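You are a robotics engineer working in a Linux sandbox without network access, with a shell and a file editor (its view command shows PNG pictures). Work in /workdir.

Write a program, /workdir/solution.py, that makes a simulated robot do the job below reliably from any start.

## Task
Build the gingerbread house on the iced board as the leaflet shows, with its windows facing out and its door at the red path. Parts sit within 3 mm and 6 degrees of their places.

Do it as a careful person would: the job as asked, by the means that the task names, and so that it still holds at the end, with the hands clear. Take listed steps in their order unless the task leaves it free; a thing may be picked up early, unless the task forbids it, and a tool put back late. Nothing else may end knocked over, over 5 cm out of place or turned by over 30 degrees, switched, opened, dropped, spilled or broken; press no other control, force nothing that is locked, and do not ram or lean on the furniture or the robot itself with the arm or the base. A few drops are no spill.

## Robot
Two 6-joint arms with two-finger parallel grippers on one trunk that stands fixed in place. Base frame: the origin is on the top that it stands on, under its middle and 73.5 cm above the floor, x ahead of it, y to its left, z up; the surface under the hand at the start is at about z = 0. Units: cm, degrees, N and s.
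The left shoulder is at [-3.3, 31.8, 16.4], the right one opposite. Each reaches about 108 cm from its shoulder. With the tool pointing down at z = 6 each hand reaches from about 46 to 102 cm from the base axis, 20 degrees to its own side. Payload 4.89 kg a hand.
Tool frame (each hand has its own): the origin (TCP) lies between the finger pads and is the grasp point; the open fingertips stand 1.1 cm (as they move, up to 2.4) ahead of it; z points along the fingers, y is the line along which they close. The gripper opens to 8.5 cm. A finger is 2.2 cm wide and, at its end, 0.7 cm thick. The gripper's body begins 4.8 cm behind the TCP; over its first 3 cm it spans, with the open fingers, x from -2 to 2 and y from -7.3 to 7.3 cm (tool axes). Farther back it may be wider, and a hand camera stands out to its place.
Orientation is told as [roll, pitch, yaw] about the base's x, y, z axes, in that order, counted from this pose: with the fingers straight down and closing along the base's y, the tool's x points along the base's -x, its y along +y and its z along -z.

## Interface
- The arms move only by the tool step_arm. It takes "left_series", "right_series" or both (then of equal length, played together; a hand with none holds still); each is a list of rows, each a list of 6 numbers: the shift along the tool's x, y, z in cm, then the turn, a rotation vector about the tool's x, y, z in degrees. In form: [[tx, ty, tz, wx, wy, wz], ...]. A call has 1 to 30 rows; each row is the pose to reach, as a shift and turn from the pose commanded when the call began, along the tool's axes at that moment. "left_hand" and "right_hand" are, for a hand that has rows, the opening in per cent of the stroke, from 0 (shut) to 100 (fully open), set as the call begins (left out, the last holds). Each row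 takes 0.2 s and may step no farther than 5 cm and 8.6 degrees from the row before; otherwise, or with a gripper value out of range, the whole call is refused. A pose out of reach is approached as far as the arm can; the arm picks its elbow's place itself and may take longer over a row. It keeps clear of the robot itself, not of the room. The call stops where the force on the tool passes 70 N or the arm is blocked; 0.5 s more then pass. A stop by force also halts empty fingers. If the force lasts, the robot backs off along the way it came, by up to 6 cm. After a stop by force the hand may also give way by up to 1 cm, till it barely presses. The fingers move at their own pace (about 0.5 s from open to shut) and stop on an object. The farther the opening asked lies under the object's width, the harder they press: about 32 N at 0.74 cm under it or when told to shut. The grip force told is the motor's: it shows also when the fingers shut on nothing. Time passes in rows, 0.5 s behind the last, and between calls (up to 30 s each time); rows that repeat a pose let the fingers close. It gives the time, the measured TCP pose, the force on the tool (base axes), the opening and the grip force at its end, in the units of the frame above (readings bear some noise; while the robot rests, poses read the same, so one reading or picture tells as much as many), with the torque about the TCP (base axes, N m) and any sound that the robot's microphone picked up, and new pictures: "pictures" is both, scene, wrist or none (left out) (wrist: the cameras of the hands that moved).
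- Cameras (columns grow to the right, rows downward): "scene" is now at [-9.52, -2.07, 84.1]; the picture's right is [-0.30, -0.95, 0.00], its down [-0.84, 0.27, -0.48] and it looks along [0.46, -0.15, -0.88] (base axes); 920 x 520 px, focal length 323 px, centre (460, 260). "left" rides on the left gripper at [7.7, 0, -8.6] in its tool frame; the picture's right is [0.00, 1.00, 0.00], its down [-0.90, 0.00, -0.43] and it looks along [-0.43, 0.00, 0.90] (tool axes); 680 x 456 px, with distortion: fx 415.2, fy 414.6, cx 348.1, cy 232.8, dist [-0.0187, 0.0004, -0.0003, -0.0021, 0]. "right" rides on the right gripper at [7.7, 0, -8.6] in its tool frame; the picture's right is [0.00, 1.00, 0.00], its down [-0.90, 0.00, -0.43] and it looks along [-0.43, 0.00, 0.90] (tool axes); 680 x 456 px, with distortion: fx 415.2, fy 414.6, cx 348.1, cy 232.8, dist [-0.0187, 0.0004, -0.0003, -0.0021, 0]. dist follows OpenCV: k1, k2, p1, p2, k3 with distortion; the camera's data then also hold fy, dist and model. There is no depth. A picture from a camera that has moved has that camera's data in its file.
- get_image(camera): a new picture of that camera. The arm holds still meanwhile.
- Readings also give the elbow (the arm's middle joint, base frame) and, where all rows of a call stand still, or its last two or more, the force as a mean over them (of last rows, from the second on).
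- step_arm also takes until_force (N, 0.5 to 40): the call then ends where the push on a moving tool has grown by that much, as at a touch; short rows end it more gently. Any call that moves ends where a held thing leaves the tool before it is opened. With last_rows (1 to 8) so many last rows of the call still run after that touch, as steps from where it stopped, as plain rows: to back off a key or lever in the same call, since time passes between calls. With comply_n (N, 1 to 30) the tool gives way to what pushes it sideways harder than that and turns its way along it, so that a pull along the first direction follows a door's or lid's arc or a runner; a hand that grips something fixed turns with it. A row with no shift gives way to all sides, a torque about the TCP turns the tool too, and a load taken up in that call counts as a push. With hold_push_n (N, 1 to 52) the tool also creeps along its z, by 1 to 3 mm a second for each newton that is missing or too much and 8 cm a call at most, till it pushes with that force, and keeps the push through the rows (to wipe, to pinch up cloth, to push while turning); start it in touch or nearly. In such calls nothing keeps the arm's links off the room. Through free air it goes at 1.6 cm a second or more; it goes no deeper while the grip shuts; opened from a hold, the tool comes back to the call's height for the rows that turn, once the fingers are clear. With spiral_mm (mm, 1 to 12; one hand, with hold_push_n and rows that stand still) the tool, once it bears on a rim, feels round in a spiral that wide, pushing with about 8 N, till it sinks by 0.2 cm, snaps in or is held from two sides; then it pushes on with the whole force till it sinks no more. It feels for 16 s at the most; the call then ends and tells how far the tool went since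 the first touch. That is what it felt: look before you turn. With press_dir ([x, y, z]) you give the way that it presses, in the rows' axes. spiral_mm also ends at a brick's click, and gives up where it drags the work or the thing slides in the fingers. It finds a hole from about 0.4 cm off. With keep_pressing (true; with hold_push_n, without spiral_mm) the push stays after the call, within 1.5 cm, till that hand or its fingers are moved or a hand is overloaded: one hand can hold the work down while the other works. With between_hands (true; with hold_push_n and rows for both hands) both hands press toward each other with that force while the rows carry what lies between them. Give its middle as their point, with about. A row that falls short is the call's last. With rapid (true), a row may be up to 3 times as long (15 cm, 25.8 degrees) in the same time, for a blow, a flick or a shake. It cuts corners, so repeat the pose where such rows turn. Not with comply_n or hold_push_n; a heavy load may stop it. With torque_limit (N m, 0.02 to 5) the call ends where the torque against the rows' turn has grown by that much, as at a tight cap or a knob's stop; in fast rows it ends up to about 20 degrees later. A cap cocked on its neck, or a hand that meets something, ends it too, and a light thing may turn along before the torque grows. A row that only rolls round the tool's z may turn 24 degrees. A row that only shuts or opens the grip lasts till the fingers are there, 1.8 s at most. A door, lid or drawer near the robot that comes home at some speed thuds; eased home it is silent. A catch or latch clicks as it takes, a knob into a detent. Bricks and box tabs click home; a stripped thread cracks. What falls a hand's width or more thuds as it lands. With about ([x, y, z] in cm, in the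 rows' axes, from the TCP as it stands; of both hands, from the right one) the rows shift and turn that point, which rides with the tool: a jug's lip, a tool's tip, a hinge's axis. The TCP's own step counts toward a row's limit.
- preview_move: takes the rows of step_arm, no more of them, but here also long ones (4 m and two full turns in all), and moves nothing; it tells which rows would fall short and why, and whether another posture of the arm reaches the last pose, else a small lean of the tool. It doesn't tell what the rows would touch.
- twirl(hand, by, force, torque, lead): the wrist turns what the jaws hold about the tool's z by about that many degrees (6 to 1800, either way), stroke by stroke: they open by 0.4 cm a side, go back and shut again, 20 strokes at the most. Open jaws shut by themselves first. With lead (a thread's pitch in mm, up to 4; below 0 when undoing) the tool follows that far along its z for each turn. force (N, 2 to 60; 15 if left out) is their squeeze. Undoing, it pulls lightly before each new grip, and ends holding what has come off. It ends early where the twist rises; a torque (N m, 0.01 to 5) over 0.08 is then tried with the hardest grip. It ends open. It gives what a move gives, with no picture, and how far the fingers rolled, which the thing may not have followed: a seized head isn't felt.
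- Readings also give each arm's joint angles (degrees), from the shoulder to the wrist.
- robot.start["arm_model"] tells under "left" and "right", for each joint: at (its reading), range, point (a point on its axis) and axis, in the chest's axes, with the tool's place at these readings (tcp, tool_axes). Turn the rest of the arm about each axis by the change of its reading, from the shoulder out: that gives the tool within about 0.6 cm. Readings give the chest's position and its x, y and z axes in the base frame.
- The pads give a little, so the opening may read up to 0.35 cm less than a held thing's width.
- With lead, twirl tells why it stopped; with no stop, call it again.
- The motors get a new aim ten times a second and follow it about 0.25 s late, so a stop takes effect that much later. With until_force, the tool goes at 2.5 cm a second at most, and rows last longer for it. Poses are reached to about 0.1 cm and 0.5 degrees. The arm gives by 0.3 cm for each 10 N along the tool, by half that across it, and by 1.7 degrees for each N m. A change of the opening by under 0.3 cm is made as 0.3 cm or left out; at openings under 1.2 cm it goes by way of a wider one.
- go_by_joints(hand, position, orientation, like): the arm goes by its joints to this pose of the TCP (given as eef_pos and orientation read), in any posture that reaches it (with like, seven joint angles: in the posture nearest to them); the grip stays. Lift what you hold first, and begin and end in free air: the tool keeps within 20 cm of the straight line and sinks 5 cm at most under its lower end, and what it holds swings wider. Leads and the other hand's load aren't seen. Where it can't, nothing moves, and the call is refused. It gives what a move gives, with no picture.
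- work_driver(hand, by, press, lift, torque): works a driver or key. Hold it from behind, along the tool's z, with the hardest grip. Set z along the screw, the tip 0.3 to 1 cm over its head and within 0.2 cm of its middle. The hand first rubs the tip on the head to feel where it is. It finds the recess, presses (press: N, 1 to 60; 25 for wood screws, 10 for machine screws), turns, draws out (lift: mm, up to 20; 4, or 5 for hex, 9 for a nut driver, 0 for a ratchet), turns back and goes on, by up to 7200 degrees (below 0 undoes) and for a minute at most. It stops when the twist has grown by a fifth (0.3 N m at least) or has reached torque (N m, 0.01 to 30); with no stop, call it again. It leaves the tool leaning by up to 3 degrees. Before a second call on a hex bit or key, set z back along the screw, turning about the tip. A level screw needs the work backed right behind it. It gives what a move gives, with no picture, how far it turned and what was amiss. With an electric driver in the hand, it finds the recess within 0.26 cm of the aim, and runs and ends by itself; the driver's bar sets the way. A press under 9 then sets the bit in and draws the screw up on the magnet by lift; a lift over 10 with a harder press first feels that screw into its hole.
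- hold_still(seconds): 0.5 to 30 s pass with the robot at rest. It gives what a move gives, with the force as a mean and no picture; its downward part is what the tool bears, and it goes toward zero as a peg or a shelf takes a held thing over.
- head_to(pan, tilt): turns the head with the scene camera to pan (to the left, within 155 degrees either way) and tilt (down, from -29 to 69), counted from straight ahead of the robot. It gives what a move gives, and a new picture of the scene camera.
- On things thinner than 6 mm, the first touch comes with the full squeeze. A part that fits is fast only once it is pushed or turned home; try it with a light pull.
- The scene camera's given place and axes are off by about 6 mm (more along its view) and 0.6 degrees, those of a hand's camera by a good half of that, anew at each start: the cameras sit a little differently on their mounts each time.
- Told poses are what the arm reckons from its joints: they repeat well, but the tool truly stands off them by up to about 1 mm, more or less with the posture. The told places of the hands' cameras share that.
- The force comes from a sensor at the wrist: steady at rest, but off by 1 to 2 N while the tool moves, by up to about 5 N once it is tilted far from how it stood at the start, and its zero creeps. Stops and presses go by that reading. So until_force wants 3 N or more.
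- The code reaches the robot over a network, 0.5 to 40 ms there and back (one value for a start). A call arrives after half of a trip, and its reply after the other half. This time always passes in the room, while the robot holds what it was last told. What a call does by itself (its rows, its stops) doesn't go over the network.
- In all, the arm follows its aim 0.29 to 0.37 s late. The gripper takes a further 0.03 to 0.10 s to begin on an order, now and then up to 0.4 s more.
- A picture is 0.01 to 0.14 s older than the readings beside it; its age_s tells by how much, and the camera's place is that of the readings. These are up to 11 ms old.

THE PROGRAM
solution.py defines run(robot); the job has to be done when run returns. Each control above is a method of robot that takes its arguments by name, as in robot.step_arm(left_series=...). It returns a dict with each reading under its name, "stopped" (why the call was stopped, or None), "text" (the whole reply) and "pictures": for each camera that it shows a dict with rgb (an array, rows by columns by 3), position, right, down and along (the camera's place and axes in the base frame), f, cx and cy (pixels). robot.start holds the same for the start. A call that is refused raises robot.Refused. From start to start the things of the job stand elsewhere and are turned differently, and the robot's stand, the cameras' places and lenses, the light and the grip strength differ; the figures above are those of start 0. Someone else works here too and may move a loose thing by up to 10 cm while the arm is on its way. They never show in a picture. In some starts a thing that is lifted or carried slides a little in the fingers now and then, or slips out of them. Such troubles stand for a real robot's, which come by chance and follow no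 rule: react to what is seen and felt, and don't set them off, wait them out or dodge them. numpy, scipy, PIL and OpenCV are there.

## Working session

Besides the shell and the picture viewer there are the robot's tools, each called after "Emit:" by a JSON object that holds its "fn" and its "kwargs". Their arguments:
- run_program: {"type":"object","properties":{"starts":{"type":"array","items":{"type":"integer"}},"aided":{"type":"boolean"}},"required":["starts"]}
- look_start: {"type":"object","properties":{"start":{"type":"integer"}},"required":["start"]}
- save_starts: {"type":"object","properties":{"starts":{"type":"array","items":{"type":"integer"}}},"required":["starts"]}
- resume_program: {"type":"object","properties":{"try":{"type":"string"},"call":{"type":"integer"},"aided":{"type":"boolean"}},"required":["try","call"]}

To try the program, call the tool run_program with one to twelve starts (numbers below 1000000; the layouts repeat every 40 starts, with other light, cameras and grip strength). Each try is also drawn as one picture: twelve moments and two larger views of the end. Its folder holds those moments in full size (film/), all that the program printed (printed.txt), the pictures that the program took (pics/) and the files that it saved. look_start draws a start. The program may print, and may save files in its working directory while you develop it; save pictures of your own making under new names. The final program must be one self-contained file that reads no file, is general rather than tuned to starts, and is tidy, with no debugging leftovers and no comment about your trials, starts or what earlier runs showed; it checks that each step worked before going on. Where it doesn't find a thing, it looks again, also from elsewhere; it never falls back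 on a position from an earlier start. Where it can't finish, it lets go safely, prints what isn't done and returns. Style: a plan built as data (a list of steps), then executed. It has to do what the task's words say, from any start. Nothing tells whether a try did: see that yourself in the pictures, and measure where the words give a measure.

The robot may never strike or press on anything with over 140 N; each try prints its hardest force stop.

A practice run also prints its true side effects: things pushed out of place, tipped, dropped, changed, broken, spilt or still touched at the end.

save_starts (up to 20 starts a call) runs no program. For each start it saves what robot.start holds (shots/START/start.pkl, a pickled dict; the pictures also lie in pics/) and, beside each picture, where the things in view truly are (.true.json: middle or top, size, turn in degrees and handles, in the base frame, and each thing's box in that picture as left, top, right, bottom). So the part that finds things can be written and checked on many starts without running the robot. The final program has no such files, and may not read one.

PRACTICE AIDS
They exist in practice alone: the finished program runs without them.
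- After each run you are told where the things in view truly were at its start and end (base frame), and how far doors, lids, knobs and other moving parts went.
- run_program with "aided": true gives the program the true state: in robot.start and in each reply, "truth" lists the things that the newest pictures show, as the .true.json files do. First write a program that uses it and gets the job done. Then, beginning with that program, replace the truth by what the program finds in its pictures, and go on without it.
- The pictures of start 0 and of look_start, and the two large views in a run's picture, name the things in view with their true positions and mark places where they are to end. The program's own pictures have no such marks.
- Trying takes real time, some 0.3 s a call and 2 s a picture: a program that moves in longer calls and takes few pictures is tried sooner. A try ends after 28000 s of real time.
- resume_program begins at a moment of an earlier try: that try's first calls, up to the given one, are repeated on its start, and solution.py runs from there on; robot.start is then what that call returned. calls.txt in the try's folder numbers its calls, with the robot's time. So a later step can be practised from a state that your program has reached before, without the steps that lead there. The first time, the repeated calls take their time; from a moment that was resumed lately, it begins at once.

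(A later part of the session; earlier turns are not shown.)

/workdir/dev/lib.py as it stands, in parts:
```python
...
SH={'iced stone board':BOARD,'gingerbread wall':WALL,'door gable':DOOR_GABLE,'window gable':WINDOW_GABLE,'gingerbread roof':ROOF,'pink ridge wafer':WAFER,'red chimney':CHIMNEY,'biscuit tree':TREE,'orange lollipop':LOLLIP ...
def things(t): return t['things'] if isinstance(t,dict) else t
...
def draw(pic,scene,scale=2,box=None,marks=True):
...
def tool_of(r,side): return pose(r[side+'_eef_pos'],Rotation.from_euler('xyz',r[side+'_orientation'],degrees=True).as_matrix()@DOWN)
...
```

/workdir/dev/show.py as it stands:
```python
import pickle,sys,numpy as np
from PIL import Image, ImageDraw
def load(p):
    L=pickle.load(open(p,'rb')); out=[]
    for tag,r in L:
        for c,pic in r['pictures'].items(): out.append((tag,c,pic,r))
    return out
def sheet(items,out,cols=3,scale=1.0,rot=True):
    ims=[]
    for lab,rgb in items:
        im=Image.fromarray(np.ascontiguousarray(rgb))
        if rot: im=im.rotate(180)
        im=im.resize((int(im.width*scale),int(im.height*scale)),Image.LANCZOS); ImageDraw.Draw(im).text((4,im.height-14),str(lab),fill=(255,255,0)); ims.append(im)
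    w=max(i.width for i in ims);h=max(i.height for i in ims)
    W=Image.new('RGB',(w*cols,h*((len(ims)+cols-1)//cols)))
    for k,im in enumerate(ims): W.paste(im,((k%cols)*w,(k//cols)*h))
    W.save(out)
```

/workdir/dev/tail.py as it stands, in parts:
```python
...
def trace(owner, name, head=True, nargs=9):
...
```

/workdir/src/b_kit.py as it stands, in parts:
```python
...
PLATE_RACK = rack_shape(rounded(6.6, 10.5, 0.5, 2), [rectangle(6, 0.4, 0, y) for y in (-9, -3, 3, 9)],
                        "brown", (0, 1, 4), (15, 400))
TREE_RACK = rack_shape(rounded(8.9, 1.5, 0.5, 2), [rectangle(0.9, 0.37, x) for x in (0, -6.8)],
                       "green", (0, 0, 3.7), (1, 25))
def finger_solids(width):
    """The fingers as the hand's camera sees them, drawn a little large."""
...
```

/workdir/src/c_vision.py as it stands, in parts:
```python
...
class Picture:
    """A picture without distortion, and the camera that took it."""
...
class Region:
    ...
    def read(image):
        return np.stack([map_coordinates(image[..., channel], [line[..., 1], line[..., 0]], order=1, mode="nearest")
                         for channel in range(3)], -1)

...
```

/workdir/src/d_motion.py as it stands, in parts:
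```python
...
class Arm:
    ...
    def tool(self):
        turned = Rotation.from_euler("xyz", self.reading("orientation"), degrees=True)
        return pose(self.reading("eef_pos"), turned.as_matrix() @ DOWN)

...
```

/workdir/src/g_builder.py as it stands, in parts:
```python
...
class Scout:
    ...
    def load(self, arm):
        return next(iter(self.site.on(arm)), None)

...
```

```bash
cd /workdir && cut -c1-210 runs/011_start0/trace.txt | head -150
```

```text
[0 0s] find_bench 
  [6 13s] identify  whole -> (<37.98,6.06,-1.11 h-90.1 t0.0> 0.48) cpu2.0
  [6 13s] look_at plate rack 40
  [7 19s] look_at  ->  
  [7 19s] identify  whole -> (<31.46,6.35,-0.01 h-90.1 t0.4> 0.31) cpu1.7
  [8 23s] identify  whole -> (<38.26,6.42,-0.81 h-90.0 t0.0> 0.45) cpu1.8
  [8 23s] look_at plate rack 40
  [9 26s] look_at  ->  
  [9 26s] identify  whole -> (<31.46,6.34,-0.00 h-90.1 t0.5> 0.31) cpu1.4
  [10 29s] identify  whole -> (<37.77,5.82,-1.20 h-90.1 t0.1> 0.52) cpu2.0
  [10 29s] look_at plate rack 40
  [11 33s] look_at  ->  
  [11 33s] identify  whole -> (<37.50,6.33,-0.02 h-90.2 t0.4> 0.57) cpu2.0
[11 33s] find_bench  ->  cpu11.5
[12 41s] identify  whole -> (<38.30,-15.32,0.13 h-90.6 t0.4> 0.68) cpu3.5
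[12 41s] identify  whole -> (<62.86,-13.45,-0.21 h-90.0 t0.0> 0.48) 
[12 41s] identify  whole -> (<48.92,-40.95,-0.16 h-90.4 t0.1> 0.43) cpu1.2
[12 41s] identify  whole -> (<32.39,-42.10,-0.17 h93.2 t0.1> 0.68) 
[12 41s] identify  whole -> (<16.47,-27.98,0.04 h-170.5 t0.0> 0.10) 
[12 41s] identify  whole -> (<19.73,-5.88,-0.17 h88.7 t0.1> 0.34) 
[12 41s] identify  whole -> (<21.51,-13.63,-0.04 h-4.1 t0.1> 0.77) 
[12 41s] identify  whole -> (None 0.00) 
[13 54s] identify  whole -> (<15.14,-28.20,0.07 h-170.7 t0.0> 0.66) 
[13 54s] identify  whole -> (<16.49,-5.87,-0.22 h89.8 t0.0> 0.41) 
[13 54s] identify  whole -> (None 0.00) 
[14 61s] identify  whole -> (None 0.00) 
[14 61s] identify  whole -> (<59.34,-40.30,1.08 h-168.4 t85.0> 0.25) 
[16 70s] identify  whole -> (<20.42,-5.86,-0.03 h77.2 t0.0> 0.07) 
[16 70s] identify  whole -> (None 0.00) 
[19 85s] identify  whole -> (None 0.00) 
[19 85s] identify  whole -> (<59.02,-39.62,1.13 h-153.5 t85.0> 0.50) cpu1.0
[20 91s] identify  whole -> (<16.33,-5.54,-0.04 h89.7 t0.1> 0.72) 
[20 91s] calibrate right
    [26 112s] fit_views whole -> Fit([-0.53  0.15 -0.09 -0.16 -0.14  0.58] share 0.78 n722) 
  [26 112s] measure () iced stone board -> <37.77,-15.16,0.05 h-90.0 t0.3> 
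  [26 112s] fit_views whole -> Fit([ 0.1   0.35  0.08  0.02  0.06 -0.14  0.28 -0.11 -0.04  0.29 -0.06  0.11] share 0.75 n3049) 
[26 112s] calibrate left
    [34 142s] fit_views whole -> Fit([-0.22  0.03  0.09  0.03  0.07 -0.47] share 0.60 n346) 
  [34 142s] measure () iced stone board -> <37.90,-15.24,0.17 h-90.6 t0.1> 
  [34 142s] fit_views whole -> Fit([ 0.07  0.2   0.08 -0.12 -0.01  0.04 -0.06 -0.25 -0.05 -0.08  0.03  0.06] share 0.73 n2835) 
[34 142s] do left wall
  [34 142s] choose left wall -> (Move(0.90 left gingerbread wall <28.50,6.35,0.42 h-90.2 t0.4> grasp<0.00,0.00,6.25 h180.0 t0.0> to<38.14,-11.71,1.28 h179.5 t0.1>) True) cpu1.6
  [34 142s] take Move(0.90 left gingerbread wall <28.50,6.35,0.42 h-90.2 t0.4> grasp<0.00,0.00,6.25 h180.0 t0.0> to<38.14,-11.71,1.28 h179.5 t0.1>)
    [35 150s] sight  gingerbread wall
        [35 150s] fit_views whole -> Fit([ 0.03  0.09 -0.02 -0.22 -0.13 -0.21] share 0.75 n563) 
      [35 150s] measure () plate rack -> <37.52,6.42,-0.04 h-90.4 t0.2> 
        [35 150s] fit_views whole -> Fit([ 0.01 -0.    0.   -0.   -0.02 -0.1 ] share 0.72 n144) 
      [35 150s] measure () gingerbread wall -> <28.53,6.47,0.37 h-90.5 t0.1> 
    [35 150s] sight  -> (0.13 0.41) 
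    [36 152s] sight  gingerbread wall
        [36 152s] fit_views whole -> Fit([ 0.01  0.03  0.05  0.04 -0.11  0.27] share 0.72 n505) 
      [36 152s] measure () plate rack -> <37.53,6.45,0.01 h-90.1 t0.2> 
        [36 152s] fit_views whole -> Fit([ 0.01  0.01  0.   -0.   -0.01  0.05] share 0.65 n162) 
      [36 152s] measure () gingerbread wall -> <28.55,6.47,0.41 h-90.1 t0.2> 
    [36 152s] sight  -> (0.04 0.35) 
    [37 155s]   . left w 2.56 f 0.1 F [-0.5, 0.9, -0.2] z 6.68  
    [37 155s] sight  gingerbread wall
        [37 155s] fit_views whole -> Fit([ 0.03  0.02  0.03  0.1  -0.17  0.11] share 0.78 n454) 
      [37 155s] measure () plate rack -> <37.56,6.47,0.04 h-90.0 t0.3> 
        [37 155s] fit_views whole -> Fit([-0.    0.03  0.   -0.1   0.01  0.08] share 0.75 n155) 
      [37 155s] measure () gingerbread wall -> <28.58,6.50,0.41 h-89.9 t0.3> 
    [37 155s] sight  -> (0.04 0.25) 
    [38 156s]   . left w 2.56 f 0.1 F [-0.1, 0.7, 0.1] z 6.69  
    [39 158s]   . left w 1.28 f 0.0 F [0.2, 0.7, 0.1] z 6.69  
    [40 159s]   . left w 0.56 f 12.7 F [0.4, 0.8, 0.6] z 6.68  
    [41 161s]   TRUE held off (tool) [-0.01 -0.06  0.01] yaw -90.0 tilt 0 vs <28.57,6.52,3.61 h-89.9 t0.3>
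    [41 161s] check_hold left gingerbread wall
  [41 161s] take  -> True 
  [41 161s] seat left gingerbread wall <-3.60,0.00,1.20 h-90.0 t0.0> 0.80
    [42 166s]   TRUE held off (tool) [ 0.02 -0.07 -0.02] yaw 179.0 tilt 0 vs <38.07,-11.77,3.18 h179.4 t0.2>
    [42 166s] check_hold left gingerbread wall
      [42 166s] fit_views whole -> Fit([-0.04 -0.06  0.    0.07 -0.05 -0.02] share 0.68 n447) 
    [42 166s] measure () iced stone board -> <38.07,-15.37,0.08 h-90.6 t0.1> 
    [43 168s]   TRUE held off (tool) [-0.03 -0.05  0.01] yaw 179.0 tilt 0 vs <38.14,-11.74,2.51 h179.4 t0.3>
      [44 172s]   . left w 0.56 f 12.7 F [-1.4, 0.6, 4.8] z 7.67  
      [44 172s]   TRUE held off (tool) [-0.02  0.03 -0.  ] yaw 180.0 tilt 0 vs <38.12,-11.77,1.40 h179.5 t0.1>
    [44 172s] lower left gingerbread wall <38.11,-11.77,1.29 h179.4 t0.1> [ 0. -0.  1.] .. 6 -> 0.11 
    [44 172s] let_go left wall
      [45 174s]   . left w 2.0 f 0.0 F [-0.2, 0.5, 0.8] z 7.67  
  [46 176s] check_seated gingerbread wall
    [46 176s] look_at gingerbread wall 22
    [47 178s] look_at  ->  
      [47 178s] fit_views whole -> Fit([-0.04 -0.01 -0.02 -0.04 -0.14  0.03] share 0.67 n433) 
    [47 178s] measure () iced stone board -> <38.07,-15.33,0.06 h-90.5 t0.0> 
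      [47 178s] fit_views whole -> Fit([-0.05 -0.07  0.02  0.45 -0.81  0.36] share 0.88 n91) 
    [47 178s] measure () gingerbread wall -> <38.09,-11.79,1.30 h179.8 t0.8> 
[47 178s] do right wall
  [47 178s] choose right wall -> (Move(2.38 left gingerbread wall <34.56,6.46,0.43 h-90.0 t0.3> grasp<2.35,0.00,6.20 h180.0 t15.0> to<38.08,-18.91,1.28 h-0.5 t0.1>) True) 
  [47 178s] take Move(2.38 left gingerbread wall <34.56,6.46,0.43 h-90.0 t0.3> grasp<2.35,0.00,6.20 h180.0 t15.0> to<38.08,-18.91,1.28 h-0.5 t0.1>)
    [48 183s] sight  gingerbread wall
        [48 183s] fit_views whole -> Fit([-0.04  0.03 -0.07 -0.06  0.24 -0.1 ] share 0.74 n651) 
      [48 183s] measure () plate rack -> <37.52,6.50,-0.03 h-90.1 t0.2> 
        [48 183s] fit_views whole -> Fit([-0.   -0.01  0.    0.03  0.   -0.13] share 0.58 n130) 
      [48 183s] measure () gingerbread wall -> <34.52,6.49,0.37 h-90.2 t0.3> 
    [48 183s] sight  -> (0.07 0.34) 
    [49 184s] sight  gingerbread wall
        [49 184s] fit_views whole -> Fit([ 0.01 -0.06  0.02  0.01  0.06 -0.02] share 0.71 n641) 
      [49 184s] measure () plate rack -> <37.54,6.44,-0.01 h-90.1 t0.2> 
        [49 184s] fit_views whole -> Fit([ 0.   -0.01  0.    0.01  0.01  0.11] share 0.57 n145) 
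      [49 184s] measure () gingerbread wall -> <34.54,6.42,0.39 h-90.1 t0.3> 
    [49 184s] sight  -> (0.07 0.12) 
    [50 188s]   . left w 2.6 f 0.1 F [-0.6, -0.3, 0.4] z 6.57  
    [50 188s] sight  gingerbread wall
        [50 188s] fit_views whole -> Fit([ 0.01  0.03 -0.01  0.11 -0.07 -0.06] share 0.75 n525) 
      [50 188s] measure () plate rack -> <37.55,6.47,-0.02 h-90.2 t0.3> 
        [50 188s] fit_views whole -> Fit([ 0.   -0.01  0.    0.02 -0.    0.01] share 0.62 n157) 
      [50 188s] measure () gingerbread wall -> <34.55,6.45,0.38 h-90.2 t0.4> 
    [50 188s] sight  -> (0.03 0.16) 
    [51 189s]   . left w 2.6 f 0.0 F [-0.1, 0.3, 0.0] z 6.57  
    [52 190s]   . left w 1.32 f 0.1 F [-0.1, 0.5, 0.6] z 6.56  
    [53 191s]   . left w 0.48 f 29.4 F [-0.3, 0.0, 0.5] z 6.56  
    [54 194s]   TRUE held off (tool) [0.07 0.04 0.01] yaw -90.0 tilt 0 vs <34.54,6.45,3.59 h-90.1 t0.5>
    [54 194s] check_hold left gingerbread wall
  [54 194s] take  -> True 
  [54 194s] seat left gingerbread wall <3.60,0.00,1.20 h90.0 t0.0> 0.80
    [55 199s]   TRUE held off (tool) [0.04 0.02 0.02] yaw -1.0 tilt 0 vs <37.94,-18.90,3.21 h-0.6 t0.3>
    [55 199s] check_hold left gingerbread wall
      [55 199s] fit_views whole -> Fit([-0.01  0.05  0.01 -0.14  0.04  0.08] share 0.78 n592) 
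    [55 199s] measure () iced stone board -> <38.10,-15.26,0.09 h-90.5 t0.2> 
    [56 200s]   TRUE held off (tool) [0.08 0.06 0.07] yaw -1.0 tilt 1 vs <38.10,-18.87,2.55 h-0.6 t0.1>
      [57 204s]   . left w 0.48 f 29.1 F [-0.4, 0.8, 2.2] z 7.56  
      [57 204s]   TRUE held off (tool) [ 0.06 -0.01 -0.  ] yaw -1.0 tilt 0 vs <38.13,-18.91,1.38 h-0.6 t0.6>
    [57 204s] lower left gingerbread wall <38.07,-18.86,1.30 h-0.5 t0.2> [0. 0. 1.] .. 6 -> 0.09 
    [57 204s] let_go left wall
      [58 206s]   . left w 2.0 f 0.0 F [0.0, -0.2, 0.4] z 7.47  
  [59 208s] check_seated gingerbread wall
    [59 208s] look_at gingerbread wall 22
    [60 211s] look_at  ->  
      [60 211s] fit_views whole -> Fit([-0.03  0.02  0.02 -0.04  0.1   0.01] share 0.84 n585) 
    [60 211s] measure () iced stone board -> <38.08,-15.30,0.10 h-90.5 t0.2> 
      [60 211s] fit_views whole -> Fit([-0.01  0.08 -0.11 -0.67  0.94  0.35] share 0.89 n92) 
    [60 211s] measure () gingerbread wall -> <38.07,-18.83,1.17 h-0.2 t1.3> 
[60 211s] do window gable
  [60 211s] choose window gable -> (Move(1.12 left window gable <46.55,6.44,0.37 h-90.2 t0.3> grasp<0.00,0.00,8.55 h-0.0 t0.0> to<42.11,-15.35,1.27 h89.5 t0.1>) True) 
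  [60 211s] take Move(1.12 left window gable <46.55,6.44,0.37 h-90.2 t0.3> grasp<0.00,0.00,8.55 h-0.0 t0.0> to<42.11,-15.35,1.27 h89.5 t0.1>)
    [61 215s] sight  window gable
        [61 215s] fit_views whole -> Fit([-0.1   0.13 -0.02  0.08 -0.11 -0.14] share 0.71 n447) 
      [61 215s] measure () plate rack -> <37.44,6.60,-0.05 h-90.3 t0.4> 
        [61 215s] fit_views whole -> Fit([-0.    0.    0.   -0.04  0.01 -0.  ] share 0.51 n116) 
      [61 215s] measure () window gable -> <46.44,6.55,0.37 h-90.3 t0.4> 
    [61 215s] sight  -> (0.15 0.18) 
    [62 216s] sight  window gable
        [62 216s] fit_views whole -> Fit([ 0.03  0.04 -0.01  0.14 -0.    0.07] share 0.71 n450) 
      [62 216s] measure () plate rack -> <37.47,6.64,-0.05 h-90.2 t0.6> 
        [62 216s] fit_views whole -> Fit([ 0.   -0.02 -0.   -0.04 -0.   -0.13] share 0.70 n138) 
      [62 216s] measure () window gable -> <46.47,6.58,0.36 h-90.3 t0.5> 
    [62 216s] sight  -> (0.04 0.12) 
    [63 220s]   . left w 2.6 f 0.1 F [-0.1, 0.1, 0.0] z 8.93  
    [63 220s] sight  window gable
        [63 220s] fit_views whole -> Fit([-0.02  0.03  0.08  0.13 -0.01  0.08] share 0.66 n422) 
```

View /workdir/runs/011_start0/film.png

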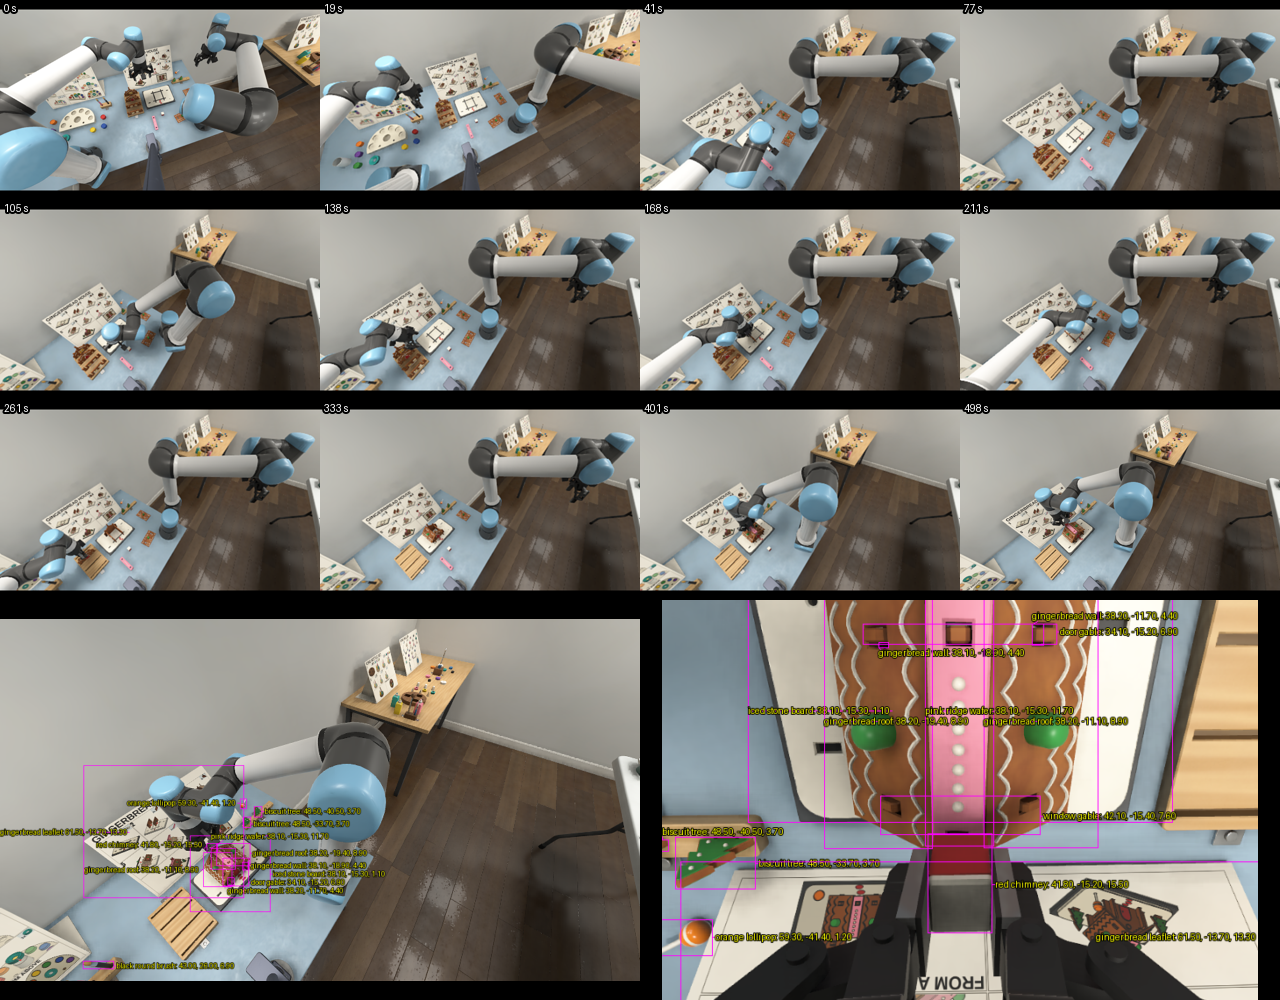

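```bash
cd /workdir && cat > dev/tr.sh <<'EOF'
#!/bin/sh
# trace without the routine lines
grep -v -E "sight  ->|look_at|check_hold|\] take  ->|\] take Move|measure \(\) plate rack|\] sight  [a-z]|identify .*None|\] let_go|f 0\.[01] F" runs/$1/trace.txt | sed -e 's/^ *//' -e 's/fit_views whole -> //' -e 's/gingerbread //g' -e 's/measure () //' | cut -c1-${2:-170}
EOF
chmod +x dev/tr.sh; dev/tr.sh 011_start0 | sed -n '/do window/,$p' | grep -v "^\[[0-9]* [0-9]*s\] Fit" | head -150
```

```text
[60 211s] do window gable
[60 211s] choose window gable -> (Move(1.12 left window gable <46.55,6.44,0.37 h-90.2 t0.3> grasp<0.00,0.00,8.55 h-0.0 t0.0> to<42.11,-15.35,1.27 h89.5 t0.1>) True) 
[61 215s] window gable -> <46.44,6.55,0.37 h-90.3 t0.4> 
[62 216s] window gable -> <46.47,6.58,0.36 h-90.3 t0.5> 
[63 220s] window gable -> <46.45,6.58,0.44 h-90.3 t0.6> 
[66 223s]   . left w 0.48 f 29.6 F [-1.0, 1.5, -0.5] z 8.98  
[67 226s]   TRUE held off (tool) [ 0.01 -0.04 -0.02] yaw -90.0 tilt 0 vs <46.45,6.58,3.63 h-90.0 t0.6>
[67 226s] seat left window gable <0.00,4.00,1.20 h180.0 t0.0> 6.00
[68 231s]   TRUE held off (tool) [-0.    0.02  0.02] yaw 124.0 tilt 1 vs <43.82,-11.10,9.87 h124.2 t0.3>
[69 234s]   TRUE held off (tool) [ 0.06 -0.03 -0.05] yaw 89.0 tilt 1 vs <42.08,-15.32,8.50 h89.4 t0.6>
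[69 234s] iced stone board -> <38.11,-15.26,0.11 h-90.5 t0.1> 
[70 235s]   TRUE held off (tool) [ 0.    0.02 -0.02] yaw 89.0 tilt 1 vs <42.16,-15.31,7.63 h89.4 t0.2>
[71 242s]   . left w 0.48 f 28.4 F [-0.5, 0.8, -0.6] z 12.14  
[71 242s]   TRUE held off (tool) [ 0.01  0.07 -0.05] yaw 89.0 tilt 1 vs <42.11,-15.32,3.60 h89.4 t0.2>
[72 246s]   . left w 0.48 f 29.3 F [-1.3, 1.2, 2.8] z 9.99  
[72 246s]   TRUE held off (tool) [-0. -0. -0.] yaw 89.0 tilt 1 vs <42.11,-15.32,1.45 h89.4 t0.2>
[72 246s] lower left window gable <42.11,-15.30,1.30 h89.5 t0.1> [ 0. -0.  1.] .. 6 -> 0.14 
[74 250s] check_seated window gable
[75 252s] iced stone board -> <38.02,-15.36,0.02 h-90.7 t0.1> 
[75 252s] window gable -> <42.09,-15.35,1.36 h88.2 t0.3> 
[75 252s] do door gable
[75 252s] choose door gable -> (Move(0.26 left door gable <40.45,6.65,0.43 h-90.1 t0.7> grasp<0.00,0.00,8.15 h180.0 t0.0> to<34.11,-15.28,1.29 h-90.5 t0.1>) True) 
[76 256s] door gable -> <40.49,6.44,0.35 h-90.3 t0.6> 
[77 257s] door gable -> <40.51,6.47,0.36 h-90.2 t0.4> 
[78 261s] door gable -> <40.54,6.49,0.34 h-90.2 t0.2> 
[81 264s]   . left w 0.52 f 30.0 F [-0.5, 0.7, -0.3] z 8.54  
[82 267s]   TRUE held off (tool) [-0.05  0.05 -0.06] yaw -90.0 tilt 0 vs <40.53,6.46,3.54 h-90.2 t0.2>
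[82 267s] seat left door gable <0.00,-4.00,1.20 h-0.0 t0.0> 6.00
[83 270s]   TRUE held off (tool) [ 0.    0.   -0.09] yaw -91.0 tilt 0 vs <34.07,-15.29,8.51 h-90.6 t0.3>
[83 270s] iced stone board -> <38.12,-15.29,0.12 h-90.5 t0.2> 
[84 272s]   TRUE held off (tool) [-0.01 -0.03 -0.1 ] yaw -91.0 tilt 0 vs <34.19,-15.18,7.70 h-90.7 t0.4>
[85 278s]   . left w 0.48 f 28.8 F [-0.1, 0.5, -0.1] z 11.72  
[85 278s]   TRUE held off (tool) [-0.01  0.04 -0.08] yaw -90.0 tilt 0 vs <34.14,-15.30,3.52 h-90.3 t0.2>
[86 283s]   . left w 0.48 f 29.0 F [-0.2, 0.0, 0.5] z 9.56  
[86 283s]   TRUE held off (tool) [ 0.07  0.05 -0.04] yaw -90.0 tilt 0 vs <34.13,-15.28,1.36 h-90.3 t0.2>
[86 283s] lower left door gable <34.13,-15.26,1.34 h-90.5 t0.2> [ 0. -0.  1.] .. 6 -> 0.02 
[88 286s] check_seated door gable
[89 289s] iced stone board -> <38.12,-15.34,0.10 h-90.6 t0.2> 
[89 289s] door gable -> <34.09,-15.33,1.36 h-91.4 t0.4> 
[89 289s] do left roof
[89 289s] choose left roof -> (Move(0.82 left roof <15.14,-28.20,0.07 h-170.7 t0.0> grasp<-0.31,0.00,3.20 h-105.0 t0.0> to<38.16,-11.95,7.99 h89.5 t40.0>) True) cpu2.1
[90 294s] roof -> <15.03,-28.21,0.00 h-170.6 t0.1> 
[91 295s] roof -> <15.07,-28.20,-0.01 h-170.6 t0.1> 
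[92 298s]   . left w 3.64 f 0.2 F [0.1, 0.8, -0.4] z 3.16  
[92 298s] roof -> <15.06,-28.23,0.01 h-170.6 t0.2> 
[95 302s]   . left w 1.56 f 15.0 F [0.4, 1.0, 0.1] z 3.23  
[96 304s]   TRUE held off (tool) [0.04 0.05 0.01] yaw -170.0 tilt 0 vs <15.05,-28.23,2.01 h-170.6 t0.2>
[96 304s] seat left roof <-3.36,0.00,7.91 h180.0 t40.0> 1.00
[97 311s]   TRUE held off (tool) [-0.01 -0.02 -0.01] yaw 102.0 tilt 56 vs <28.77,-11.41,25.61 h101.3 t56.6>
[98 314s]   TRUE held off (tool) [ 0.01 -0.03  0.03] yaw 90.0 tilt 40 vs <38.18,-10.51,9.69 h89.7 t39.9>
[98 314s] iced stone board -> <38.11,-15.31,0.13 h-90.4 t0.1> 
[99 315s]   TRUE held off (tool) [ 0.05 -0.07 -0.02] yaw 90.0 tilt 40 vs <38.23,-11.06,9.17 h89.7 t39.9>
[100 320s]   . left w 1.56 f 14.6 F [-1.2, 1.1, 2.7] z 10.77  
[100 320s]   TRUE held off (tool) [-0.01 -0.02  0.05] yaw 90.0 tilt 40 vs <38.10,-11.89,8.11 h89.2 t40.0>
[100 320s] lower left roof <38.13,-11.95,8.05 h89.6 t39.9> [0.   0.64 0.77] .. 6 -> 0.09 
[102 324s] check_seated roof
[103 327s] iced stone board -> <38.11,-15.25,0.15 h-90.6 t0.1> 
[103 327s] roof -> <38.12,-12.07,8.00 h88.2 t39.0> 
[103 327s] do right roof
[103 327s] choose right roof -> (Move(1.60 right roof <32.39,-42.10,-0.17 h93.2 t0.1> grasp<-0.31,0.00,3.20 h-90.0 t0.0> to<38.09,-18.68,7.99 h-90.6 t40.0>) True) cpu1.2
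[105 339s] roof -> <32.17,-41.68,-0.04 h93.4 t0.1> 
[106 341s] roof -> <32.18,-41.68,-0.01 h93.4 t0.1> 
[107 344s] roof -> <32.15,-41.69,-0.03 h93.5 t0.1> 
[110 347s]   . right w 1.56 f 14.8 F [-0.1, -0.6, -0.1] z 3.11  
[111 349s]   TRUE held off (tool) [-0.06 -0.01 -0.04] yaw 93.0 tilt 0 vs <32.16,-41.71,1.96 h93.5 t0.0>
[111 349s] seat right roof <3.36,0.00,7.91 h-0.0 t40.0> 1.00
[112 355s]   TRUE held off (tool) [ 0.03 -0.04 -0.11] yaw -129.0 tilt 32 vs <37.37,-24.24,8.69 h-128.9 t32.2>
[113 358s]   TRUE held off (tool) [ 0.01 -0.08 -0.01] yaw -91.0 tilt 40 vs <38.02,-20.02,9.71 h-90.7 t40.1>
[113 358s] iced stone board -> <38.15,-15.28,0.12 h-90.2 t0.1> 
[114 359s]   TRUE held off (tool) [ 0.04 -0.   -0.01] yaw -91.0 tilt 40 vs <38.14,-19.59,9.05 h-90.5 t39.8>
[115 364s]   . right w 1.56 f 14.5 F [0.8, -0.3, 0.4] z 10.73  
[115 364s]   TRUE held off (tool) [ 0.07 -0.02 -0.06] yaw -91.0 tilt 40 vs <38.17,-18.64,8.13 h-90.2 t40.1>
[115 364s] lower right roof <38.15,-18.64,8.04 h-90.3 t40.0> [-0.   -0.64  0.77] .. 6 -> 0.07 
[117 367s] check_seated roof
[118 371s] iced stone board -> <38.11,-15.29,0.12 h-90.1 t0.1> 
[118 371s] roof -> <38.21,-18.62,8.06 h-90.2 t39.9> 
[118 371s] do ridge wafer
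[118 371s] choose ridge wafer -> (Move(0.46 right pink ridge wafer <16.33,-5.54,-0.04 h89.7 t0.1> grasp<0.00,0.00,2.70 h-90.0 t0.0> to<38.13,-15.31,10.58 h89.5 t0.1>) Tru
[119 377s] pink ridge wafer -> <16.33,-5.90,-0.03 h89.1 t0.1> 
[120 378s] pink ridge wafer -> <16.31,-5.88,-0.02 h89.1 t0.2> 
[121 381s] pink ridge wafer -> <16.31,-5.89,0.04 h89.1 t0.2> 
[124 385s]   . right w 2.2 f 0.8 F [0.0, -0.1, 0.4] z 2.72  
[126 387s]   . right w 2.16 f 2.1 F [0.0, 0.0, 0.8] z 2.71  
[127 389s]   TRUE held off (tool) [-0.01  0.04  0.06] yaw -91.0 tilt 0 vs <16.31,-5.86,2.01 h89.4 t0.4>
[127 389s] seat right pink ridge wafer <0.00,0.00,10.50 h180.0 t0.0> 3.00
[128 393s]   TRUE held off (tool) [0.06 0.07 0.05] yaw -91.0 tilt 1 vs <38.14,-15.33,14.80 h89.5 t0.3>
[128 393s] iced stone board -> <38.11,-15.20,0.09 h-90.1 t0.1> 
[129 394s]   TRUE held off (tool) [0.02 0.02 0.05] yaw -90.0 tilt 1 vs <38.18,-15.18,14.00 h90.0 t0.4>
[130 402s]   . right w 2.16 f 2.7 F [-0.4, -0.3, 0.7] z 13.62 stopped in row 30 (right hand): the force on the tool changed by as mu 
[130 402s]   TRUE held off (tool) [-0.03  0.04 -0.  ] yaw -90.0 tilt 0 vs <38.13,-15.26,10.95 h90.0 t0.2>
[130 402s] lower right pink ridge wafer <38.14,-15.20,10.59 h89.9 t0.1> [0. 0. 1.] .. 3.50 -> 0.35 
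[131 404s]   TRUE held off (tool) [0.07 0.01 0.06] yaw -90.0 tilt 1 vs <38.13,-15.19,14.01 h90.0 t0.5>
[132 404s]   TRUE held off (tool) [0.01 0.04 0.07] yaw -91.0 tilt 1 vs <38.19,-14.96,14.02 h89.5 t0.4>
[133 411s]   . right w 2.16 f 1.8 F [-0.4, -1.7, 0.9] z 13.58  
[133 411s]   TRUE held off (tool) [ 0.07  0.02 -0.04] yaw -90.0 tilt 0 vs <38.13,-15.08,10.91 h90.0 t0.2>
[134 413s]   . right w 2.16 f 1.7 F [-0.1, -0.8, 1.0] z 13.37 stopped in row 4 (right hand): the force on the tool changed by as muc 
[134 413s]   TRUE held off (tool) [ 0.    0.01 -0.25] yaw -90.0 tilt 0 vs <38.10,-15.09,10.70 h89.9 t0.3>
[134 413s] lower right pink ridge wafer <38.14,-15.05,10.59 h89.9 t0.1> [0. 0. 1.] .. 3.50 -> 0.10 
[136 416s] check_seated pink ridge wafer
[137 419s] iced stone board -> None 
[137 419s] pink ridge wafer -> <37.99,-15.01,10.77 h90.3 t0.8> 
[137 419s] do chimney
[137 419s] choose chimney -> (Move(0.62 right red chimney <21.51,-13.63,-0.04 h-4.1 t0.1> grasp<0.00,0.00,3.30 h-90.0 t0.0> to<42.13,-15.35,12.07 h-90.5 t0.1>) True) 
[138 424s] red chimney -> <21.28,-13.61,-0.05 h-3.3 t0.1> 
[139 426s] red chimney -> <21.29,-13.57,-0.04 h-4.2 t0.1> 
[140 429s] red chimney -> <21.30,-13.60,-0.01 h-4.1 t0.1> 
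[143 432s]   . right w 1.96 f 3.6 F [-0.4, -0.1, 0.0] z 3.32  
[144 434s]   TRUE held off (tool) [-0.01  0.04 -0.04] yaw -4.0 tilt 0 vs <21.24,-13.61,1.96 h-4.4 t0.2>
[144 434s] seat right red chimney <0.00,4.00,12.00 h-0.0 t0.0> 1.50
[145 440s]   TRUE held off (tool) [0.01 0.01 0.2 ] yaw -90.0 tilt 0 vs <42.21,-15.31,14.70 h-90.4 t0.2>
[145 440s] iced stone board -> <38.11,-15.23,0.09 h-90.3 t0.3> 
[146 441s]   TRUE held off (tool) [ 0.03 -0.05  0.24] yaw -90.0 tilt 0 vs <42.13,-15.15,14.04 h-90.4 t0.1>
[147 446s]   . right w 1.96 f 3.4 F [0.0, 0.1, -0.5] z 15.93 stopped in row 23 (right hand): the force on the tool changed by as mu 
[147 446s]   TRUE held off (tool) [-0.02  0.02  0.2 ] yaw -90.0 tilt 1 vs <42.17,-15.24,12.60 h-90.4 t0.8>
[147 446s] lower right red chimney <42.14,-15.20,12.08 h-90.3 t0.3> [0. 0. 1.] .. 3.50 -> 0.52 
[148 447s]   TRUE held off (tool) [ 0.03 -0.07  0.14] yaw -90.0 tilt 0 vs <42.13,-15.13,14.04 h-90.4 t0.1>
[149 448s]   TRUE held off (tool) [ 0.   -0.01  0.1 ] yaw -90.0 tilt 0 vs <42.20,-15.39,13.90 h-90.4 t0.2>
[150 454s]   . right w 1.96 f 4.0 F [-0.5, 0.3, 0.5] z 15.91 stopped in row 24 (right hand): the force on the tool changed by as mu 
[150 454s]   TRUE held off (tool) [0.01 0.01 0.18] yaw -90.0 tilt 0 vs <42.11,-15.32,12.58 h-90.0 t0.5>
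[150 454s] lower right red chimney <42.14,-15.35,12.08 h-90.3 t0.3> [0. 0. 1.] .. 3.50 -> 0.50 
[151 455s]   TRUE held off (tool) [0.02 0.02 0.19] yaw -90.0 tilt 0 vs <42.12,-15.33,13.99 h-90.5 t0.5>
[152 456s]   TRUE held off (tool) [ 0.04 -0.05  0.19] yaw -90.0 tilt 0 vs <42.13,-15.06,13.99 h-90.0 t0.4>
[153 461s]   . right w 1.96 f 3.7 F [-0.6, -0.6, 0.6] z 15.92 stopped in row 24 (right hand): the force on the tool changed by as mu 
[153 461s]   TRUE held off (tool) [-0.03  0.02  0.19] yaw -90.0 tilt 0 vs <42.17,-15.12,12.59 h-90.5 t0.4>
[153 461s] lower right red chimney <42.14,-15.05,12.08 h-90.3 t0.3> [0. 0. 1.] .. 3.50 -> 0.51 
[154 462s]   TRUE held off (tool) [0.02 0.02 0.17] yaw -90.0 tilt 1 vs <42.11,-14.93,13.97 h-90.5 t0.4>
[155 463s]   TRUE held off (tool) [0.01 0.03 0.17] yaw -90.0 tilt 1 vs <42.31,-15.24,13.97 h-90.0 t0.5>
[156 469s]   . right w 1.96 f 3.7 F [-0.2, 0.6, 0.2] z 15.87 stopped in row 24 (right hand): the force on the tool changed by as mu 
[156 469s]   TRUE held off (tool) [0.04 0.   0.14] yaw -90.0 tilt 1 vs <42.33,-15.21,12.54 h-90.5 t0.4>
[156 469s] lower right red chimney <42.29,-15.20,12.08 h-90.3 t0.3> [0. 0. 1.] .. 3.50 -> 0.46 
[157 470s]   TRUE held off (tool) [-0.03 -0.06  0.1 ] yaw -90.0 tilt 1 vs <42.28,-15.14,14.00 h-90.0 t0.3>
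[158 471s]   TRUE held off (tool) [-0.03  0.03  0.06] yaw -90.0 tilt 1 vs <41.97,-15.24,13.96 h-90.5 t0.5>
[159 476s]   . right w 1.96 f 3.8 F [-0.5, -0.3, 0.8] z 15.86 stopped in row 25 (right hand): the force on the tool changed by as mu 
[159 476s]   TRUE held off (tool) [ 0.06 -0.01  0.13] yaw -90.0 tilt 1 vs <42.06,-15.20,12.53 h-90.5 t0.5>
[159 476s] lower right red chimney <41.99,-15.19,12.08 h-90.3 t0.3> [0. 0. 1.] .. 3.50 -> 0.45 
[160 478s]   TRUE held off (tool) [-0.01 -0.02  0.05] yaw -90.0 tilt 0 vs <41.89,-15.17,13.95 h-90.0 t0.3>
[161 479s]   TRUE held off (tool) [ 0.04 -0.04  0.04] yaw -90.0 tilt 1 vs <42.24,-15.47,13.94 h-90.5 t0.5>
[162 484s]   . right w 1.96 f 3.6 F [-0.1, 0.0, 0.9] z 15.85 stopped in row 26 (right hand): the force on the tool changed by as mu 
[162 484s]   TRUE held off (tool) [ 0.02 -0.08  0.12] yaw -90.0 tilt 0 vs <42.12,-15.43,12.52 h-90.5 t0.4>
[162 484s] lower right red chimney <42.14,-15.50,12.08 h-90.3 t0.3> [0. 0. 1.] .. 3.50 -> 0.44 
[163 486s]   TRUE held off (tool) [-0.03 -0.03  0.04] yaw -90.0 tilt 0 vs <42.18,-15.58,13.94 h-90.0 t0.2>
[164 487s]   TRUE held off (tool) [ 0.01 -0.01  0.06] yaw -90.0 tilt 0 vs <42.10,-14.79,13.96 h-90.5 t0.4>
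[165 489s]   . right w 1.96 f 3.4 F [0.0, -0.3, -0.2] z 17.06 stopped in row 7 (right hand): the force on the tool changed by as muc 
[165 489s]   TRUE held off (tool) [ 0.02 -0.04  0.03] yaw -90.0 tilt 1 vs <42.12,-14.97,13.73 h-90.0 t0.4>
[165 489s] lower right red chimney <42.14,-14.90,12.08 h-90.3 t0.3> [0. 0. 1.] .. 3.50 -> 1.65 
[166 490s]   TRUE held off (tool) [-0.06 -0.05  0.03] yaw -90.0 tilt 1 vs <42.14,-14.86,14.03 h-90.5 t0.4>
[167 490s]   TRUE held off (tool) [-0.02 -0.02  0.03] yaw -90.0 tilt 1 vs <42.48,-15.19,13.93 h-90.5 t0.4>
[168 493s]   . right w 1.96 f 3.8 F [-0.5, 0.1, -0.3] z 17.06 stopped in row 8 (right hand): the force on the tool changed by as muc 
[168 493s]   TRUE held off (tool) [-0.01 -0.03  0.03] yaw -90.0 tilt 1 vs <42.48,-15.17,13.73 h-90.0 t0.4>
[168 493s] lower right red chimney <42.44,-15.20,12.08 h-90.3 t0.3> [0. 0. 1.] .. 3.50 -> 1.65 
```

```bash
cd /workdir && cat >> dev/lib.py <<'EOF'
SH.update({'plate rack':PLATE_RACK,'tree rack':TREE_RACK})
class Run:
    def __init__(s,name): s.L={e['call']:e for e in pickle.load(open(f'/workdir/runs/{name}/log.pkl','rb'))}
    def pic(s,c):
        e=s.L[c]; side,d=next(iter(e['pics'].items())); d=dict(d,rgb=cv2.imdecode(d['rgb'],1)); p=Picture(d); p.raw=d['rgb']; p.side=side
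        if side!='scene':
            n=s.L.get(c+1,e); p.tool=tool_of(e['state'],side); p.camera=p.tool@e['mounts'][side]
            if n['tints'][side] is not None: p.tint=n['tints'][side]
            p.cover=[(finger_solids(e['state'][side+'_grip_width']),p.tool)]
        return p
    def scene(s,c): return [(SH[n],T) for n,T,h in s.L[c]['things']]
    def withpics(s,a=0,b=9999): return [c for c,e in s.L.items() if e['pics'] and a<=c<=b]
    def truth(s,c):
        t=s.L[c]['state'].get('truth'); return things(t) if t else []
EOF
cat > dev/see.py <<'EOF'
# see.py run [o] calls...   (o: overlay the model)
exec(open('/workdir/dev/lib.py').read())
R=Run(sys.argv[1]); a=sys.argv[2:]; over=a[0]=='o'; a=a[over:]; C=[]
for x in a: C+=R.withpics(*map(int,x.split('-'))) if '-' in x else [int(x)]
ims=[]
for c in C:
    p=R.pic(c); im=draw(p,R.scene(c),1) if over else p.raw
    ims.append((f"{c} {p.side} {'/'.join(R.L[c]['stack'][-2:])}",im if p.side=='scene' else im[::-1,::-1]))
n=len(ims); sheet(ims,'/tmp/a.png',2 if n<=4 else 3 if n<=9 else 4,1.2 if n<=2 else 1 if n<=4 else .8 if n<=9 else .62,False)
EOF
python dev/see.py 011_start0 7 11 12 13 14 16 19 20 137
```

```text
(no output)
```

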